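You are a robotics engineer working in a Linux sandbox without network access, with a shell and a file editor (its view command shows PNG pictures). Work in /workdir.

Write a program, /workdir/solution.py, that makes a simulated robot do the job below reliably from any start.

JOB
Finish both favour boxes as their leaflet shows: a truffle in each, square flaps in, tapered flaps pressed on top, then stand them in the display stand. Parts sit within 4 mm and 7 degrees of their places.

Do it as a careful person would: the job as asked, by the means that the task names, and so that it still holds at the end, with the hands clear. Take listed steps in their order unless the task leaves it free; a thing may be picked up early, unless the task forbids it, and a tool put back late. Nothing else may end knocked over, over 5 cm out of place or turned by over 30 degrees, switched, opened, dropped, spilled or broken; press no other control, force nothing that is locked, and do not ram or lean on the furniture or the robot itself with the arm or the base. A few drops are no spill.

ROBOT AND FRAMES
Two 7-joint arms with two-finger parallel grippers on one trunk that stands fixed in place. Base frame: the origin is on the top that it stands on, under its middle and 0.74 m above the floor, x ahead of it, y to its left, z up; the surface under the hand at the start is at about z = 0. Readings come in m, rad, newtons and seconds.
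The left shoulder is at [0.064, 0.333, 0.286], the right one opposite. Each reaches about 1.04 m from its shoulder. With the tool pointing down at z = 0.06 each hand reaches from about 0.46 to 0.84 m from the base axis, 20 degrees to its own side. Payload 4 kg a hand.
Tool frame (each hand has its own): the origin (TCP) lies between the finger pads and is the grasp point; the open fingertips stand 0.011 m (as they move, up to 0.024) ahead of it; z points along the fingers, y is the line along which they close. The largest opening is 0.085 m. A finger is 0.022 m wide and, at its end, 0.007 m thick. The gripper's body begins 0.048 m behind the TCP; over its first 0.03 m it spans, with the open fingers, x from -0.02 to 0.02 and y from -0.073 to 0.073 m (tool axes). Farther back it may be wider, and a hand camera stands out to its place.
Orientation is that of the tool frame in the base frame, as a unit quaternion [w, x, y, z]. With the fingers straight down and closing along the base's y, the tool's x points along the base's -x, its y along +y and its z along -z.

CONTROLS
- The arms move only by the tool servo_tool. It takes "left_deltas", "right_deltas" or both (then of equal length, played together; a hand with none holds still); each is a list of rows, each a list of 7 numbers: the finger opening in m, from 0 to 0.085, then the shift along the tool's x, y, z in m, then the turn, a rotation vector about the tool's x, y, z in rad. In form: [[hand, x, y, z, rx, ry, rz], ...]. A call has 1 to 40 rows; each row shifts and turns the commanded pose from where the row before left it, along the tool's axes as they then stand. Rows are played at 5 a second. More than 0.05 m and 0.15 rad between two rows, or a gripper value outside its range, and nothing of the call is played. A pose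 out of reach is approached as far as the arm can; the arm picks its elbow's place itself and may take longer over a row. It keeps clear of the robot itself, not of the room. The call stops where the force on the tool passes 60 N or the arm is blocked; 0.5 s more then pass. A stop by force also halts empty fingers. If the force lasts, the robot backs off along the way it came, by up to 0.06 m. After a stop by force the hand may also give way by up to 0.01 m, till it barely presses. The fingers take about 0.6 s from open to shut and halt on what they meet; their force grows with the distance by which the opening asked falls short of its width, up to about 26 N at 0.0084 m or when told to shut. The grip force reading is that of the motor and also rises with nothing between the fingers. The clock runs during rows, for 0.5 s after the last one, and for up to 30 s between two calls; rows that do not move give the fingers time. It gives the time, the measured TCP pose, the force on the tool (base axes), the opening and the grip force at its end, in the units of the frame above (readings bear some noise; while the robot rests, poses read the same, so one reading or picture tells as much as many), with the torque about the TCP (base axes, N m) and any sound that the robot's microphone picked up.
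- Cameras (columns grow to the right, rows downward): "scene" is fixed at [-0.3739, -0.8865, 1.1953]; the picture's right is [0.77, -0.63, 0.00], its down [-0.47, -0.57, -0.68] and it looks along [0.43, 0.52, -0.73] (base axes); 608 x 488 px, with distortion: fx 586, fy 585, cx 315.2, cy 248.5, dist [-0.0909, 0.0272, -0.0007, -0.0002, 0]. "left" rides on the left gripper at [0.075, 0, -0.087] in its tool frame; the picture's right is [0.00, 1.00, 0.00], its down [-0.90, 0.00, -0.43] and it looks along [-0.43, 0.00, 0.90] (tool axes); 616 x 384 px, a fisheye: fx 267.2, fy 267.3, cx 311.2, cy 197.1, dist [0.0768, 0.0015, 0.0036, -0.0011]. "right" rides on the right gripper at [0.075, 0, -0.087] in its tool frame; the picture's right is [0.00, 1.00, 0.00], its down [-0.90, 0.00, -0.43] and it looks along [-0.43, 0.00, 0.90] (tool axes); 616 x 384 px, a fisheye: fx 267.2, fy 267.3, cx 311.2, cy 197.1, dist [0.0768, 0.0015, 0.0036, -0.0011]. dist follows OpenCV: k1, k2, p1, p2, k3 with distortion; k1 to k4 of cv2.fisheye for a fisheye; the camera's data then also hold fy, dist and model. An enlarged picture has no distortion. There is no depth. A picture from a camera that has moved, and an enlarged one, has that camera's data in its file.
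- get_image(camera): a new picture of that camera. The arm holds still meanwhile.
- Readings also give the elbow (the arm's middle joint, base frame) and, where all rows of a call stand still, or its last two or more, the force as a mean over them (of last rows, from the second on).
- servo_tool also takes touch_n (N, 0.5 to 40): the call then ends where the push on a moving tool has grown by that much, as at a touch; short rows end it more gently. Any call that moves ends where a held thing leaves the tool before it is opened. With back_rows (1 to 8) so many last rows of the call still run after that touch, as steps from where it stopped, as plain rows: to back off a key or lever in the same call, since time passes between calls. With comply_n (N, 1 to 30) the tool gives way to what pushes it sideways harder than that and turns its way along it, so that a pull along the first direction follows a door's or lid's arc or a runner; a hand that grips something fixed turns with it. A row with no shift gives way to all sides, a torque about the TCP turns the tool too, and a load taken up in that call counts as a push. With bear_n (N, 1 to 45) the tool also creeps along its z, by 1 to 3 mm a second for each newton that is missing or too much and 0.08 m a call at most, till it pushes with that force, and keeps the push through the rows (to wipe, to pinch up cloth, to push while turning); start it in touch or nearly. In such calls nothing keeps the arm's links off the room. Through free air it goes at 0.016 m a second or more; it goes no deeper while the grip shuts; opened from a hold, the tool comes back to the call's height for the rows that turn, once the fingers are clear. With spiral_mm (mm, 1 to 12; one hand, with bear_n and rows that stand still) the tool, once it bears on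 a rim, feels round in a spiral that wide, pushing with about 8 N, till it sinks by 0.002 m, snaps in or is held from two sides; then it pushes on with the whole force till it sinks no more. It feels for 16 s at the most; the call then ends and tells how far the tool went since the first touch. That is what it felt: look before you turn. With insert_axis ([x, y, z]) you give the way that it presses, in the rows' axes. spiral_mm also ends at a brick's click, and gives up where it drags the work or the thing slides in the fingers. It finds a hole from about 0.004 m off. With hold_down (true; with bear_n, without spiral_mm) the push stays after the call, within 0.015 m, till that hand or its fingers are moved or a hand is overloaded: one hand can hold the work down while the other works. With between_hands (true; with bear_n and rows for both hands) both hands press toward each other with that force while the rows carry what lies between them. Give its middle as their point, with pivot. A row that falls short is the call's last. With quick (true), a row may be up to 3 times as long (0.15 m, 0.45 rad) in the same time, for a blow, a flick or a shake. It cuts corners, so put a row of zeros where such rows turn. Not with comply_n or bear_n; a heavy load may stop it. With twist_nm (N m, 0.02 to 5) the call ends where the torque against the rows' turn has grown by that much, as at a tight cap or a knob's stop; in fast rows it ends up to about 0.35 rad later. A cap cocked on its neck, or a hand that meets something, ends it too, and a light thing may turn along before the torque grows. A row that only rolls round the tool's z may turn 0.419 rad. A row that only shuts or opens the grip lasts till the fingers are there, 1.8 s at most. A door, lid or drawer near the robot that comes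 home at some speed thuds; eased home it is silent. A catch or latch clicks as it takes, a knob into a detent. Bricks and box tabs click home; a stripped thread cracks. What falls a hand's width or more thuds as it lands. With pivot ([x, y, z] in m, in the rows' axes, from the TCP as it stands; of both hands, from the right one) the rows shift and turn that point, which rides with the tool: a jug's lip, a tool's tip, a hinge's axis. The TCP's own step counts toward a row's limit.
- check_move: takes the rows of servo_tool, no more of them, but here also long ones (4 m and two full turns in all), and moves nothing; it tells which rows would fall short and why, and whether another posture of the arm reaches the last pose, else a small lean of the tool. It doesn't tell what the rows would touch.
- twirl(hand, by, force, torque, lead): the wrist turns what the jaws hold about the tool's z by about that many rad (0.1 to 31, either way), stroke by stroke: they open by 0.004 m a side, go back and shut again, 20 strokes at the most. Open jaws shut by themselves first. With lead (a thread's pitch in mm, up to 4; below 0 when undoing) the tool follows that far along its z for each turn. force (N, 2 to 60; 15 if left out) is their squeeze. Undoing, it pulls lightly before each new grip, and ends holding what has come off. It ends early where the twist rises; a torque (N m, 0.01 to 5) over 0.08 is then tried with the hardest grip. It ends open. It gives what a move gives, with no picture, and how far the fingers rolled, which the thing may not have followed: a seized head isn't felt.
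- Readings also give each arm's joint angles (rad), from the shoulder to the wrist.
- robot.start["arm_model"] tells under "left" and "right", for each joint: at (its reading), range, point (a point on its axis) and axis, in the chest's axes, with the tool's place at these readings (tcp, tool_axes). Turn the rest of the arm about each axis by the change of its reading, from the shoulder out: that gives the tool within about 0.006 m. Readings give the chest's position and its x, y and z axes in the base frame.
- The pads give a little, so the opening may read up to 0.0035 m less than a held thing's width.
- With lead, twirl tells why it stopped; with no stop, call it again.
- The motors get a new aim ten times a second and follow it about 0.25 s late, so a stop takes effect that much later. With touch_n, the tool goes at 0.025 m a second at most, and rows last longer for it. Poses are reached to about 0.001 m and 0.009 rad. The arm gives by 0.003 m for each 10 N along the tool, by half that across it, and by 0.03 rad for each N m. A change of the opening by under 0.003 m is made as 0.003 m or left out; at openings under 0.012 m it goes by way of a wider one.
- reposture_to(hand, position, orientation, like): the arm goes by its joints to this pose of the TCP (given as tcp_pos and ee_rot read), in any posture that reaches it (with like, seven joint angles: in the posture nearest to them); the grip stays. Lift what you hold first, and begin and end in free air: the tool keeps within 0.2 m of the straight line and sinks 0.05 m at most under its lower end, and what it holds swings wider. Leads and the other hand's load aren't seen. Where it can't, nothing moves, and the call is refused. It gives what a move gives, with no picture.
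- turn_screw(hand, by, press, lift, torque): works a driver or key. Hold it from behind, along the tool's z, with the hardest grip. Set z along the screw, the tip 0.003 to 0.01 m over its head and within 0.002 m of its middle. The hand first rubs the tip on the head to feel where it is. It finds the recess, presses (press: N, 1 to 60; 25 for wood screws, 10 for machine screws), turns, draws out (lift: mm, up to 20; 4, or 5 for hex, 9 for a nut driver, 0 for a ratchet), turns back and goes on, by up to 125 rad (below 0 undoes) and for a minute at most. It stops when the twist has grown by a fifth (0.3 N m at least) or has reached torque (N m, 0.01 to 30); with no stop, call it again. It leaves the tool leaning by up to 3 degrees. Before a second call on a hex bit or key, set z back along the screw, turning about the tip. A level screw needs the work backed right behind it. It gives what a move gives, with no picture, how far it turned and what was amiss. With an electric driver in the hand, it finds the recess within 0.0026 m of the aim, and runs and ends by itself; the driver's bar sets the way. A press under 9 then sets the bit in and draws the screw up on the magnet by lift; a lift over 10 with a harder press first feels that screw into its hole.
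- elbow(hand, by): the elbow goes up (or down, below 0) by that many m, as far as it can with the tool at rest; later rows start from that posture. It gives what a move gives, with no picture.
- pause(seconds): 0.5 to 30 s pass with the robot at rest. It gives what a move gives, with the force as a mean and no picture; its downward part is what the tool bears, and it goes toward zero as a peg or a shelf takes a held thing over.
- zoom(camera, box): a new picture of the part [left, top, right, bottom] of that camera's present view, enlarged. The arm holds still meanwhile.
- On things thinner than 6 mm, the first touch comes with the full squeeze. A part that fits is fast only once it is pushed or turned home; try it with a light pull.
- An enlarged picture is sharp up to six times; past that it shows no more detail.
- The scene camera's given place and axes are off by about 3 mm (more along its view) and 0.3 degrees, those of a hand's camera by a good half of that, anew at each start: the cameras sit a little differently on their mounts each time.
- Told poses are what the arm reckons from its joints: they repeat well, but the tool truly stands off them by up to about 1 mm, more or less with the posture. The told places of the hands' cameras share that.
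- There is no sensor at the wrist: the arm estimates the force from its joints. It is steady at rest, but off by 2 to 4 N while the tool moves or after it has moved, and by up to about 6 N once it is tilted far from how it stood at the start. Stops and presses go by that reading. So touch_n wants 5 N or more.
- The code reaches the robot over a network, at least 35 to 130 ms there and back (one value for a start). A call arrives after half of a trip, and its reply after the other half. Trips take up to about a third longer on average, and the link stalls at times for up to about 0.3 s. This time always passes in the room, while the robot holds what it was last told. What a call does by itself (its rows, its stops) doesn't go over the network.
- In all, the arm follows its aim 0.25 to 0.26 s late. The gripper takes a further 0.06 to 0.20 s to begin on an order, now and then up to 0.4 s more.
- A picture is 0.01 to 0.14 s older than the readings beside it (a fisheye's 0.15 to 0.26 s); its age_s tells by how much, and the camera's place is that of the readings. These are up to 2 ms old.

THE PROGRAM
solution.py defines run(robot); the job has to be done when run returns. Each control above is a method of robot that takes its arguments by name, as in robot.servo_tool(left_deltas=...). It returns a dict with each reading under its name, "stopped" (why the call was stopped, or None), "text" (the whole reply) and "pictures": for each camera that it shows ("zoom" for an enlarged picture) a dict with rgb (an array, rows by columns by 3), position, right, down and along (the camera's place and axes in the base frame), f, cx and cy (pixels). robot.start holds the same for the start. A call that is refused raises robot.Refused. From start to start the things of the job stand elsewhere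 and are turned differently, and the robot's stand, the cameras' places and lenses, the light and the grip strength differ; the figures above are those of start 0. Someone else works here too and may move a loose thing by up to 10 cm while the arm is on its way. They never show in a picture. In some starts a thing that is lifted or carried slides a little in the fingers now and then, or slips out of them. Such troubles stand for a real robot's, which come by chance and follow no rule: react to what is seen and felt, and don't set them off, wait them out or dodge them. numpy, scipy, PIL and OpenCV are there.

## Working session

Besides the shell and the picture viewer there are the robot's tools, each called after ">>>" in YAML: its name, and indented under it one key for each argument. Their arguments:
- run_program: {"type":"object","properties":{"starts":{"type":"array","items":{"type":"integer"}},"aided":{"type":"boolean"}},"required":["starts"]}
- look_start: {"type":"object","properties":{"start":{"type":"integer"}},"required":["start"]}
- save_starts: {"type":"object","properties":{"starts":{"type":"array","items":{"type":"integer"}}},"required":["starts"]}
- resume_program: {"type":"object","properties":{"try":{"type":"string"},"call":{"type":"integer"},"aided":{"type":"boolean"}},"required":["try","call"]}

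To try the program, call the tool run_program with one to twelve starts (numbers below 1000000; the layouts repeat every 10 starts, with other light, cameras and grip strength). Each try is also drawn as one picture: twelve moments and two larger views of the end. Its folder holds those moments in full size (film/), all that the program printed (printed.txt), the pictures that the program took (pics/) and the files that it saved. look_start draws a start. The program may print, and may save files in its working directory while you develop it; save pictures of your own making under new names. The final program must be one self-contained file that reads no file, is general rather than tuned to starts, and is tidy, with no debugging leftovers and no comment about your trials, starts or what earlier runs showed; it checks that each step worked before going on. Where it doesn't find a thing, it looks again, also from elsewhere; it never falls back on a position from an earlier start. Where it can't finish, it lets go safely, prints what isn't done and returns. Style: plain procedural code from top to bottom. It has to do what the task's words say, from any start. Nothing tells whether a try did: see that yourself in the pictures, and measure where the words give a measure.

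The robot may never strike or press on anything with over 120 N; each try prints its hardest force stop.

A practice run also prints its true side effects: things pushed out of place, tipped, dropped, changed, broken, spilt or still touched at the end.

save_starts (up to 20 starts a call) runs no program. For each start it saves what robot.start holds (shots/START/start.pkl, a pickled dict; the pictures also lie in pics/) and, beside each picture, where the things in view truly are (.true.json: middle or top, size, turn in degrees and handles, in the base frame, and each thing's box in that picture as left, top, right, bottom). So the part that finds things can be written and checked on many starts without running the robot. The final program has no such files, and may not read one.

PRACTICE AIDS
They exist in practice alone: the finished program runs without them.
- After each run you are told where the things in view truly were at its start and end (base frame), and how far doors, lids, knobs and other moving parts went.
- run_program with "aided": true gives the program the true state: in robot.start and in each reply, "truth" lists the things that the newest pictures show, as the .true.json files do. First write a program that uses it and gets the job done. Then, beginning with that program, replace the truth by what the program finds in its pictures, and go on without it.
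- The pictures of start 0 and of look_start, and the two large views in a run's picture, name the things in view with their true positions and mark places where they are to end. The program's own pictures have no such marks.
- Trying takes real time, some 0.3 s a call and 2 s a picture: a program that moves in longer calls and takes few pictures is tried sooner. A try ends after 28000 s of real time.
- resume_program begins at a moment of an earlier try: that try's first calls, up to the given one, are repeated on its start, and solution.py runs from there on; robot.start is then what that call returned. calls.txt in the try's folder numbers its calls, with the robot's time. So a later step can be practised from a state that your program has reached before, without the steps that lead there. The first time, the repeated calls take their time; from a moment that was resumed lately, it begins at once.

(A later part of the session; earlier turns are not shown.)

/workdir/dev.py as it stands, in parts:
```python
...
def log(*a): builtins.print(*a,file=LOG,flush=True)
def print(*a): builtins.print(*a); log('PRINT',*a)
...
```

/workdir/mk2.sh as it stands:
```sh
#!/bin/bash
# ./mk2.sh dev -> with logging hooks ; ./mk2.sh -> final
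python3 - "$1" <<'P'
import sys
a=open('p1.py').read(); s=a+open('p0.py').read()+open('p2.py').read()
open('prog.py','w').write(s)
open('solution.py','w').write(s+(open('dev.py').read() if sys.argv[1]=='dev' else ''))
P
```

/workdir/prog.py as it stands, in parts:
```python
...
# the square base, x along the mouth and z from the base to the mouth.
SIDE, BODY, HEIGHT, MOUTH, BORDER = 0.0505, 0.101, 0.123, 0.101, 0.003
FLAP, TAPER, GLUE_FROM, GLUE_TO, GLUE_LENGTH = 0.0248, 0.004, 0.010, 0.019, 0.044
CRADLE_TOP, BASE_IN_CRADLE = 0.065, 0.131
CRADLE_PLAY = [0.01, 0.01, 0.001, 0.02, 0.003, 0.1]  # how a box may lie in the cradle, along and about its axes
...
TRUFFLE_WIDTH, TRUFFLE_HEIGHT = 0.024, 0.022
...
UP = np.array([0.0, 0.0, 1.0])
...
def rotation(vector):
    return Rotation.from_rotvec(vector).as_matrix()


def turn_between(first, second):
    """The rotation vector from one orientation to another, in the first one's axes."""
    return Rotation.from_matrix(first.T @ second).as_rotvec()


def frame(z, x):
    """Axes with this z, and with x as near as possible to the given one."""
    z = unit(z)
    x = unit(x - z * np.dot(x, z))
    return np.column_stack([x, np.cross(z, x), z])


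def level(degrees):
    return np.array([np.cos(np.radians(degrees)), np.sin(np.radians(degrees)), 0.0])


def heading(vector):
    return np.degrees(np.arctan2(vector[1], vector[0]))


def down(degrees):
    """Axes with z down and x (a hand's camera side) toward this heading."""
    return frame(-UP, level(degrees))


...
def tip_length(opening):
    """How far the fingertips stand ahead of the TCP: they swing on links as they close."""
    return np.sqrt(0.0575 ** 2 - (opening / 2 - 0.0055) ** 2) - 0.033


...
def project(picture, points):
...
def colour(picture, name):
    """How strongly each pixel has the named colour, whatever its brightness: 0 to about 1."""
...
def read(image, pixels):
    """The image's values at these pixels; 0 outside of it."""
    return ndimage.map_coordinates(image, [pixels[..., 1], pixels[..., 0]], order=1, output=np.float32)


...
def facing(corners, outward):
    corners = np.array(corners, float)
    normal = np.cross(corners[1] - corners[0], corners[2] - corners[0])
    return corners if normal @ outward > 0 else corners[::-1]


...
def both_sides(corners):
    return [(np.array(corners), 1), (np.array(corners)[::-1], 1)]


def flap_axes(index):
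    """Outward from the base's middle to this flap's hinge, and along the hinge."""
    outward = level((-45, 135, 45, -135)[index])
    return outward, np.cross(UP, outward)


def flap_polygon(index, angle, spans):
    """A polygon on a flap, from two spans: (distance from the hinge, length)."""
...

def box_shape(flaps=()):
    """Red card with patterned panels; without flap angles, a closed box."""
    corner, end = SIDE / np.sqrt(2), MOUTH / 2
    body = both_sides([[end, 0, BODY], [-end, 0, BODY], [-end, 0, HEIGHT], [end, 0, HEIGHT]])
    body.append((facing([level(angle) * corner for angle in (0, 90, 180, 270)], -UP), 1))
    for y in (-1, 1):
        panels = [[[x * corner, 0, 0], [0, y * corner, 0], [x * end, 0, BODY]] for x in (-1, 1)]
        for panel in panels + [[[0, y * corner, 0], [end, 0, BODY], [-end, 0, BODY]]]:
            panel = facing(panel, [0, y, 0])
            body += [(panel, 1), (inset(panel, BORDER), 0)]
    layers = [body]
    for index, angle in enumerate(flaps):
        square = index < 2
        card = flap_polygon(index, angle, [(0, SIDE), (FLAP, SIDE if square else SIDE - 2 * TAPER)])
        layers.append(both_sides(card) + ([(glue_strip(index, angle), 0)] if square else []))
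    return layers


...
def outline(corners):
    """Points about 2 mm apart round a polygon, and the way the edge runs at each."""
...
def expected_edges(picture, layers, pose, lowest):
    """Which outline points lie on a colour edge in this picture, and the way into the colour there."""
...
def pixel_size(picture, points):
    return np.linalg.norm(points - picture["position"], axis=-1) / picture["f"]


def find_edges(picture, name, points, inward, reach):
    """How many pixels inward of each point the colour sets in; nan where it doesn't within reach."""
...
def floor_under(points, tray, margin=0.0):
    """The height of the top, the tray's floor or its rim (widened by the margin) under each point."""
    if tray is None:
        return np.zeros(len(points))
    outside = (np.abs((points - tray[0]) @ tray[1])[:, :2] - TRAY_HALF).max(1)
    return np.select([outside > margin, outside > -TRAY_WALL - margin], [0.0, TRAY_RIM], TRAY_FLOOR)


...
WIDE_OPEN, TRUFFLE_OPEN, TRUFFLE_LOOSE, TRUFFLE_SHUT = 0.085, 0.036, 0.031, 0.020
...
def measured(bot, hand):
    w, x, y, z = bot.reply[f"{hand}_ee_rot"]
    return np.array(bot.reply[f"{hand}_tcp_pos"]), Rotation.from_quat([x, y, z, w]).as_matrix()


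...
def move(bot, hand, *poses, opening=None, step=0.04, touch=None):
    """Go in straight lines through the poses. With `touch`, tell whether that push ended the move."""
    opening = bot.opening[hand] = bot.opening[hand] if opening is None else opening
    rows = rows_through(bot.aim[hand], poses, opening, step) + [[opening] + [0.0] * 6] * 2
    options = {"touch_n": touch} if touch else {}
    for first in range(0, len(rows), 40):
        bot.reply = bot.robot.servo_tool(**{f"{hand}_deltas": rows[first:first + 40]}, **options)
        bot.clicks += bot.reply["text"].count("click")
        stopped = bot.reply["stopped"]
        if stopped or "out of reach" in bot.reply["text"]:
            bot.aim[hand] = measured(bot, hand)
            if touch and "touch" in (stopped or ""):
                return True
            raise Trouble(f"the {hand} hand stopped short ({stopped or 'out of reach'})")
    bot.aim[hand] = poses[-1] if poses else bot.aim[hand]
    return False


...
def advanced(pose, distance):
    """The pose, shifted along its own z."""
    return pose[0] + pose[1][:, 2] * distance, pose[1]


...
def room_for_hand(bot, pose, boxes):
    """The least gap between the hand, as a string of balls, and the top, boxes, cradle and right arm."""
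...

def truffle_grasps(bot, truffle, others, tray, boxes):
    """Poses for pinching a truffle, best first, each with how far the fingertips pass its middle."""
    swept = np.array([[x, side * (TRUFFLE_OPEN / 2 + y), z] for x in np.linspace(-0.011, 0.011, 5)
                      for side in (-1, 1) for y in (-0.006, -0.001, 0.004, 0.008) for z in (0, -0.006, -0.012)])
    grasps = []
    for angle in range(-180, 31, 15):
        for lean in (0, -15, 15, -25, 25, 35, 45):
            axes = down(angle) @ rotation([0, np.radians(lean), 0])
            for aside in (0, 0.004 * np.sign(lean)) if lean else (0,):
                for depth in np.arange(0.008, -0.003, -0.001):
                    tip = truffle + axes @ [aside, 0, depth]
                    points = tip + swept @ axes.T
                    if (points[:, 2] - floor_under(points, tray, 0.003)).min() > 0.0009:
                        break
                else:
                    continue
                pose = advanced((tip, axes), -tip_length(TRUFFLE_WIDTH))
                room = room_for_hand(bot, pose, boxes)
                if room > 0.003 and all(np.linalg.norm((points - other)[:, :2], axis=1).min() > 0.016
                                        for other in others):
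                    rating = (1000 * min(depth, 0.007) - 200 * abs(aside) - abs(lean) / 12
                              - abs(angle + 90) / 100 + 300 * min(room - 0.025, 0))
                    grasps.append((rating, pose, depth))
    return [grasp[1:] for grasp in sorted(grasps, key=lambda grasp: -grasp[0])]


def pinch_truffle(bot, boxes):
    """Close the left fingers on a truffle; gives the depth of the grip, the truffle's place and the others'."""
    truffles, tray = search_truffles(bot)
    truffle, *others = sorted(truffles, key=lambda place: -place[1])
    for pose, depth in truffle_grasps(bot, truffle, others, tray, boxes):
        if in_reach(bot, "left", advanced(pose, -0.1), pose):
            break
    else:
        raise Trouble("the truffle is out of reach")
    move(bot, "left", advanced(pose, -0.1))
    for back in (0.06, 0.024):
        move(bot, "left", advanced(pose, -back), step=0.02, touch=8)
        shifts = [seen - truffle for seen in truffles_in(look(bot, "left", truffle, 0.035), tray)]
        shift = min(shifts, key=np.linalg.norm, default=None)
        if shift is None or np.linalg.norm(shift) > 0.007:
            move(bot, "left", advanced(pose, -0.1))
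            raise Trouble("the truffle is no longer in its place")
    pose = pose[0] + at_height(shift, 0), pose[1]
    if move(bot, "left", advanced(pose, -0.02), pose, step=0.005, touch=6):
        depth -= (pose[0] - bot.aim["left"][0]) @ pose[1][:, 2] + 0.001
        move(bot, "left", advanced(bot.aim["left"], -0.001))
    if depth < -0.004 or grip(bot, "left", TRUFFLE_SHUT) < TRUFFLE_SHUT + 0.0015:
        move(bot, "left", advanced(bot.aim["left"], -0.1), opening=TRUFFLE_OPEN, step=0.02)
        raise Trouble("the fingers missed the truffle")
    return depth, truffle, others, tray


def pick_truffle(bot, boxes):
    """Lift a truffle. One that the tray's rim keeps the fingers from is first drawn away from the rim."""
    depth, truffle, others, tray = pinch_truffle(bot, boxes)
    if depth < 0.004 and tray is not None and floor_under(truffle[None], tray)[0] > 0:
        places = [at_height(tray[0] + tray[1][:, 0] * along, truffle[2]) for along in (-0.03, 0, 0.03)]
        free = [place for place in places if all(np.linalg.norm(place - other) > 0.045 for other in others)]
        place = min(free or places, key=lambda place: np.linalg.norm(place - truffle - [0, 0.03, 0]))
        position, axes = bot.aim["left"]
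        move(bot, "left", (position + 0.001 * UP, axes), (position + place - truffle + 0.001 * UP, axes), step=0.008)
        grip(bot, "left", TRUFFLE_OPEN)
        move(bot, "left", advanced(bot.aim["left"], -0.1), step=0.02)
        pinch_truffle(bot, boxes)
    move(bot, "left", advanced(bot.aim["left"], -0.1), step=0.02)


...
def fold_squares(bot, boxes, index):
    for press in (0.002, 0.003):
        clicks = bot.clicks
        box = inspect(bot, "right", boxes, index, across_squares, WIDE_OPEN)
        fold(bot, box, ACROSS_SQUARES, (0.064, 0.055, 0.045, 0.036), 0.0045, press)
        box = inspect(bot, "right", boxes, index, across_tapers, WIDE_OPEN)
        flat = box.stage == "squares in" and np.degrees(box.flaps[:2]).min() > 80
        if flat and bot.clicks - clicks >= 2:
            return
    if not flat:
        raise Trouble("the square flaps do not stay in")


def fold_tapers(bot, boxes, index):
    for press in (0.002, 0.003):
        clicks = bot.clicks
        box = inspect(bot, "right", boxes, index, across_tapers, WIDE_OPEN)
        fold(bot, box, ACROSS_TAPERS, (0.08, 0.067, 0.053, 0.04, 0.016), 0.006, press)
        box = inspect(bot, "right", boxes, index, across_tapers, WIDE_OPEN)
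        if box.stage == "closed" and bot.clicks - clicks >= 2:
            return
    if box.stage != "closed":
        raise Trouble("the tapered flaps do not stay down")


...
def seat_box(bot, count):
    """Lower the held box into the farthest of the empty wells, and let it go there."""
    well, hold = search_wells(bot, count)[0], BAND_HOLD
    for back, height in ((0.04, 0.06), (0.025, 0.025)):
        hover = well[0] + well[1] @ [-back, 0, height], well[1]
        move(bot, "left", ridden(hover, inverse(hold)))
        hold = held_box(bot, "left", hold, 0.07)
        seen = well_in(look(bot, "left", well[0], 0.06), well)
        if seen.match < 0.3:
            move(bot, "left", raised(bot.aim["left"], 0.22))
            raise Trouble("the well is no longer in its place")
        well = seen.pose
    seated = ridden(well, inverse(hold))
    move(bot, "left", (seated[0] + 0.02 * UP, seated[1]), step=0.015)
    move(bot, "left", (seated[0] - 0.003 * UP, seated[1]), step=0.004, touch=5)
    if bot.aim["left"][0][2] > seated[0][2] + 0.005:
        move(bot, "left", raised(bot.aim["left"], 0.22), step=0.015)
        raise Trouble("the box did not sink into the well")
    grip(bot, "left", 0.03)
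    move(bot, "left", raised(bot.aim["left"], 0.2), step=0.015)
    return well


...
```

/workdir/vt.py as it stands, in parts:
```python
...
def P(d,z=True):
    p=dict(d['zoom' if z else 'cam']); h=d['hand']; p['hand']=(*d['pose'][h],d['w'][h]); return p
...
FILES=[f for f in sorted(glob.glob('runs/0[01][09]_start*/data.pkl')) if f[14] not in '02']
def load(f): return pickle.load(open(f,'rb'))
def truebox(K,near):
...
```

```bash
cd /workdir && cat > t6.py <<'E'
from vt import *
np.set_printoptions(precision=2)
def rel(pic,tr):
    c,A=tr; p=dict(pic)
    p['position']=(pic['position']-c)@A
    for k in('right','down','along'): p[k]=pic[k]@A
    h=pic['hand']; p['hand']=((h[0]-c)@A,A.T@h[1],h[2]); return p
G=[]
for f in FILES:
    D=load(f)
    for hand,tags in(('right',('open','square','square2','shut','given')),('left',('carry','inside','well','well2','placed'))):
        ps=[]
        for d in D:
            if d['tag'] in tags:
                pic=P(d,'zoom' in d); p,R=d['pose'][hand]
                fl=()
                if d['tag'] in('open','square','square2','carry','inside'):
                    tr=truebox(d['K'],p*[1,1,0]+[0,0,.13]); x=tr[1][:,0]
                    fl=np.radians([5.5,5.5,-15.5,-15.5] if 'square' not in d['tag'] else [89.5,89.5,-15.5,-15.5])
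                else: tr=truebox(d['K'],p+R[:,2]*(0.05 if hand=='right' else 0.15))
                q=rel(pic,tr); q['tag']=d['tag']; q['fl']=fl; ps.append(q)
        G.append((f[5:15],hand,ps))
names=dict(SIDE=.0505,BODY=.101,MOUTH=.101,BORDER=.003,Z=0,HINGE=.025,SQW=.05,SQL=.0248,TPW=.05,TPT=.042,TPL=.0248,GLUE_FROM=.01,GLUE_TO=.019,GLUE_LENGTH=.044,FZ=0)
x0=np.array(list(names.values())); N=len(x0)
def shape(x,fl):
    v=dict(zip(names,x))
    for n in('SIDE','BODY','MOUTH','BORDER'): setattr(p1,n,v[n])
    L=[[(c+[0,0,v['Z']],k) for c,k in box_shape()[0]]]
    for i,a in enumerate(fl):
        o,h=flap_axes(i); sh=o*(v['HINGE']-v['SIDE']/2)+[0,0,v['FZ']]
        card=flap_polygon(i,a,[(0,v['SQW']),(v['SQL'],v['SQW'])] if i<2 else [(0,v['TPW']),(v['TPL'],v['TPT'])])+sh
        L.append(both_sides(card)+([(flap_polygon(i,a,[(v['GLUE_FROM'],v['GLUE_LENGTH']),(v['GLUE_TO'],v['GLUE_LENGTH'])])+sh,0)] if i<2 else []))
    return L
def pts(x,fl): return np.vstack([outline(c)[0] for l in shape(x,fl) for c,_ in l])
cam=np.zeros((len(G),6)); I=np.eye(3)
def fixed(p,c):
    q=dict(p); M=p['hand'][1]; q['position']=p['position']+M@c[:3]; Rr=rotation(M@c[3:])
    for k in('right','down','along'): q[k]=Rr@p[k]
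    return q
x=x0.copy()
for it,reach in enumerate([.004,.003,.002,.0015,.001,.001,.001,.001]):
    A=[];b=[];info=[]; cache={}
    for g,(n,hand,ps) in enumerate(G):
        for p in ps:
            fl=p['fl']; key=tuple(fl)
            if key not in cache:
                base=pts(x,fl); cache[key]=([(pts(x+1e-8*np.eye(N)[k],fl)-base)*1000 for k in range(N)],shape(x,fl))
            dP,L=cache[key]
            colour(p,'red'); q=fixed(p,cam[g])
            ch,P_,inw=expected_edges(q,L,(np.zeros(3),I),-1)
            if p['tag'] not in('given','well','well2','placed'): k=P_[:,2]<0.06; ch,P_,inw=ch[k],P_[k],inw[k]
            sz=pixel_size(q,P_); m=find_edges(q,'red',P_,inw,reach)*sz
            u0=(project(q,P_)*inw).sum(1)
            J=np.zeros((len(ch),N+6*len(G)))
            for k in range(N): J[:,k]=((project(q,P_+dP[k][ch])*inw).sum(1)-u0)*sz/1e-5
            for k in range(6): J[:,N+6*g+k]=((project(fixed(p,cam[g]+1e-5*np.eye(6)[k]),P_)*inw).sum(1)-u0)*sz/1e-5
            # free pose of each picture's box within the rounding of the truth
            T=np.column_stack([((project(q,P_+d)*inw).sum(1)-u0)*sz/1e-5 for d in [1e-5*I[k] for k in range(3)]+[np.cross(1e-5*I[k],P_) for k in range(3)]])
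            ok=np.isfinite(m); J,m,T=J[ok],m[ok],T[ok]; w=np.ones(len(m))
            for _ in range(4):
                S=np.linalg.solve((T.T*w)@T/0.0005**2/10+np.diag(np.array([.0004]*3+[.007]*3)**-2.),(T.T*w)/0.0005**2/10)
                r=m-T@(S@m); w=1/(1+(r/(0.6*reach))**2)**2
            A.append(J-T@(S@J)); b.append(r); info+=[p['tag']]*ok.sum()
    A=np.vstack(A); b=np.concatenate(b); st=np.zeros(A.shape[1])
    sp=np.r_[[.002]*N,np.tile([.002]*3+[.003]*3,len(G))]; cur=np.r_[x-x0,cam.ravel()]
    for _ in range(5):
        w=1/(1+((b-A@st)/(0.5*reach))**2)**2/(0.0003)**2/3
        st=np.linalg.solve((A.T*w)@A+np.diag(sp**-2),(A.T*w)@b-cur/sp**2)
    x+=st[:N]; cam+=st[N:].reshape(-1,6); r=np.abs(b-A@st); info=np.array(info)
print(dict(zip(names,(x*1000).round(2).tolist())),{str(t):round(float((r[info==t]<0.0003).mean()),2) for t in sorted(set(info))})
print(cam[:,:3].mean(0)*1000,cam[:,:3].std(0)*1000)
for g,(n,h,_) in enumerate(G): print(n,h,cam[g,:3]*1000,np.degrees(cam[g,3:]))
E
python3 t6.py
```

```text
{'SIDE': 50.32, 'BODY': 100.15, 'MOUTH': 102.02, 'BORDER': 2.83, 'Z': 0.59, 'HINGE': 24.81, 'SQW': 48.8, 'SQL': 24.93, 'TPW': 49.98, 'TPT': 41.21, 'TPL': 25.9, 'GLUE_FROM': 9.03, 'GLUE_TO': 18.48, 'GLUE_LENGTH': 44.54, 'FZ': 0.48} {'carry': 0.82, 'given': 0.72, 'inside': 0.82, 'open': 0.84, 'placed': 0.82, 'shut': 0.67, 'square': 0.95, 'square2': 0.86, 'well': 0.75, 'well2': 0.74}
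[ 0.62 -0.6  -0.83] [0.97 0.83 1.92]
009_start3 right [ 1.87 -1.07 -0.85] [-0.26 -0.01 -0.31]
009_start3 left [ 0.4   0.08 -3.18] [-0.25 -0.21 -0.41]
010_start1 right [0.92 1.59 3.04] [0.08 0.23 0.16]
010_start1 left [ 1.43 -1.39 -0.59] [-0.01 -0.48  0.07]
010_start4 right [-0.63  0.19  1.34] [-0.08 -0.1  -0.06]
010_start4 left [ 0.47 -1.74 -4.18] [-0.17 -0.16 -0.12]
010_start5 right [ 0.82 -0.95  0.13] [ 0.22 -0.1  -0.04]
010_start5 left [-1.17 -0.23 -1.09] [-0.37 -0.03 -0.14]
010_start6 right [ 0.26 -0.33 -2.53] [-0.19 -0.1  -0.3 ]
010_start6 left [-0.28 -1.22 -3.77] [-0.58 -0.1  -0.02]
010_start7 right [ 0.83 -1.59 -1.51] [ 0.01  0.1  -0.02]
010_start7 left [-0.41 -0.99 -1.2 ] [-0.19 -0.08  0.21]
010_start8 right [ 2.93  0.   -1.37] [ 0.02 -0.12 -0.04]
010_start8 left [ 1.24 -0.39  0.23] [ 0.01 -0.1  -0.23]
010_start9 right [ 0.78 -0.23  0.91] [ 0.07  0.07 -0.25]
010_start9 left [ 0.51 -1.37  1.32] [-0.05 -0.15 -0.11]
```

```bash
cd /workdir && python3 - <<'E'
s=open('p1.py').read()
s=s.replace("SIDE, BODY, HEIGHT, MOUTH, BORDER = 0.0505, 0.101, 0.123, 0.101, 0.003","SIDE, BODY, HEIGHT, MOUTH, BORDER, HINGE = 0.0503, 0.100, 0.1225, 0.102, 0.0028, 0.0248")
s=s.replace("FLAP, TAPER, GLUE_FROM, GLUE_TO, GLUE_LENGTH = 0.0248, 0.004, 0.010, 0.019, 0.044\n",
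'''SQUARE_FLAP = (0, 0.0488), (0.0249, 0.0488)  # two edges, each as distance from the hinge and length
TAPERED_FLAP = (0, 0.050), (0.0259, 0.0412)
GLUE_STRIP = (0.009, 0.0445), (0.0185, 0.0445)
''')
s=s.replace("CRADLE_TOP, BASE_IN_CRADLE = 0.065, 0.131","CRADLE_TOP, BASE_IN_CRADLE = 0.065, 0.1305")
a=s.index("def flap_axes"); b=s.index("def box_shape")
s=s[:a]+'''def flap_polygon(index, angle, edges):
    outward = level((-45, 135, 45, -135)[index])
    hinge, along = np.cross(UP, outward), -np.sin(angle) * outward - np.cos(angle) * UP
    (near, near_length), (far, far_length) = edges
    corners = [outward * HINGE + along * distance + hinge * length / 2 for distance, length in
               ((near, near_length), (near, -near_length), (far, -far_length), (far, far_length))]
    return facing(corners, np.cos(angle) * outward - np.sin(angle) * UP)


'''+s[b:]
a=s.index("        square = index < 2"); b=s.index("    return layers")
s=s[:a]+'''        if index < 2:
            glue = flap_polygon(index, angle, GLUE_STRIP)
            layers.append(both_sides(flap_polygon(index, angle, SQUARE_FLAP)) + [(glue, 0)])
        else:
            layers.append(both_sides(flap_polygon(index, angle, TAPERED_FLAP)))
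'''+s[b:]
open('p1.py','w').write(s)

s=open('p2.py').read()
s=s.replace('''            if touch and "touch" in (stopped or ""):''','''            if touch and "as much as was asked" in (stopped or ""):''')
s=s.replace('''    bot.aim[hand] = poses[-1] if poses else bot.aim[hand]
    return False
''','''    # The rows are relative, so what is known of the aim drifts; in free air the readings correct it.
    (position, axes), (reached, reached_axes) = poses[-1], measured(bot, hand)
    if np.linalg.norm(bot.reply[f"{hand}_ft_force"]) < 4:
        position = (position + reached) / 2
        axes = axes @ rotation(turn_between(axes, reached_axes) / 4)
    bot.aim[hand] = position, axes
    return False
''')
a=s.index("def truffle_grasps"); b=s.index("def pinch_truffle")
s=s[:a]+'''def deepest_pinch(truffle, axes, tray):
    """Where the fingertips get farthest round a truffle above the floor and rim: cover, tip, swept points."""
    swept = np.array([[x, side * (TRUFFLE_OPEN / 2 + y), z] for x in np.linspace(-0.011, 0.011, 5)
                      for side in (-1, 1) for y in (-0.006, -0.001, 0.004, 0.008) for z in (0, -0.006, -0.012)])
    options = [(min(depth, 0.011 - abs(aside)), aside, depth) for aside in (0, 0.004, -0.004, 0.008, -0.008)
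               for depth in np.arange(0.008, -0.0035, -0.001)]
    for cover, aside, depth in sorted(options, key=lambda option: abs(option[1]) / 5 - option[0]):
        tip = truffle + axes @ [aside, 0, depth]
        points = tip + swept @ axes.T
        if (points[:, 2] - floor_under(points, tray, 0.003)).min() > 0.0009:
            return cover, tip, points
    return -np.inf, tip, points


def truffle_grasps(bot, truffle, others, tray, boxes):
    """Poses for pinching a truffle, best first, each with how far the pads reach past its middle."""
    grasps = []
    for angle in range(-180, 31, 15):
        for lean in (0, -15, 15, -25, 25, 35, 45):
            axes = down(angle) @ rotation([0, np.radians(lean), 0])
            cover, tip, points = deepest_pinch(truffle, axes, tray)
            pose = advanced((tip, axes), -tip_length(TRUFFLE_WIDTH))
            room = room_for_hand(bot, pose, boxes)
            apart = all(np.linalg.norm((points - other)[:, :2], axis=1).min() > 0.016 for other in others)
            if np.isfinite(cover) and room > 0.003 and apart:
                rating = 1000 * min(cover, 0.007) - abs(lean) / 12 - abs(angle + 90) / 100 + 300 * min(room - 0.025, 0)
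                grasps.append((rating, pose, cover))
    return [grasp[1:] for grasp in sorted(grasps, key=lambda grasp: -grasp[0])]


'''+s[b:]
s=s.replace("(position + 0.001 * UP, axes), (position + place - truffle + 0.001 * UP, axes), step=0.008)","(position + 0.002 * UP, axes), (position + place - truffle + 0.002 * UP, axes), step=0.008)")
s=s.replace("(0.064, 0.055, 0.045, 0.036), 0.0045, press","(0.064, 0.055, 0.045, 0.036), 0.005, press").replace("(0.08, 0.067, 0.053, 0.04, 0.016), 0.006, press","(0.08, 0.067, 0.053, 0.04, 0.016), 0.0065, press").replace("for press in (0.002, 0.003)","for press in (0.0015, 0.0025)")
s=s.replace('''    move(bot, "left", (seated[0] + 0.02 * UP, seated[1]), step=0.015)
    move(bot, "left", (seated[0] - 0.003 * UP, seated[1]), step=0.004, touch=5)
''','''    move(bot, "left", (seated[0] + 0.02 * UP, seated[1]), step=0.015)
    move(bot, "left", (seated[0] - 0.005 * UP, seated[1]), step=0.002, touch=5)
''')
open('p2.py','w').write(s)
E
./mk2.sh dev; cat > t7.py <<'E'
from prog import *
import time
bot=SimpleNamespace(shoulder={'right':np.array([0.064,-0.333,0.286])})
tray=(np.array([0.059,-0.193,0.009]),frame(UP,level(-84))); t=time.time()
boxes=[SimpleNamespace(pose=(np.array([.116,.051,.13]),None))]
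for T in([0.040,-0.251,0.015],[0.041,-0.249,0.015],[0.085,-0.245,0.015],[0.03,-0.143,0.015]):
  print(T)
  for pose,c in truffle_grasps(bot,np.array(T),[],tray,boxes)[:6]: print('  ',round(heading(pose[1][:,0])),round(np.degrees(np.arcsin(pose[1][2,0]))),round(c*1000),round(room_for_hand(bot,pose,boxes),3))
print(time.time()-t)
E
python3 t7.py
cat > sm.sh <<'E'
#!/bin/bash
# short summary of runs: ./sm.sh 013
for d in runs/$1_*; do echo "== $d"; grep -E "PRINT|STOP|REFUSED|calib |pinch|Error|Trouble|thud|MOVED.*(stand|cradle|tray|truffle)|check_seated" $d/log.txt | sed 's/  */ /g; s/stopped in row.*as much as was asked.*/TOUCH/' | cut -c1-${2:-170}; done
E
chmod +x sm.sh
```

```text
[0.04, -0.251, 0.015]
   -90 45 -1 0.035
   -105 45 -1 0.033
   -75 45 -1 0.036
   -120 45 -1 0.029
   -60 45 -1 0.035
   -45 45 -1 0.033
[0.041, -0.249, 0.015]
   -90 45 -1 0.037
   -105 45 -1 0.035
   -75 45 -1 0.037
   -120 45 -1 0.031
   -60 45 -1 0.037
   -135 45 -1 0.027
[0.085, -0.245, 0.015]
   30 -25 0 0.021
   -90 45 -1 0.038
   -105 45 -1 0.04
   -75 45 -1 0.038
   -120 45 -1 0.04
   -60 45 -1 0.035
[0.03, -0.143, 0.015]
   -90 0 2 0.044
   -105 0 2 0.053
   -75 0 2 0.042
   -120 0 2 0.059
   -60 0 2 0.049
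   -135 0 2 0.068
0.5710513591766357
```

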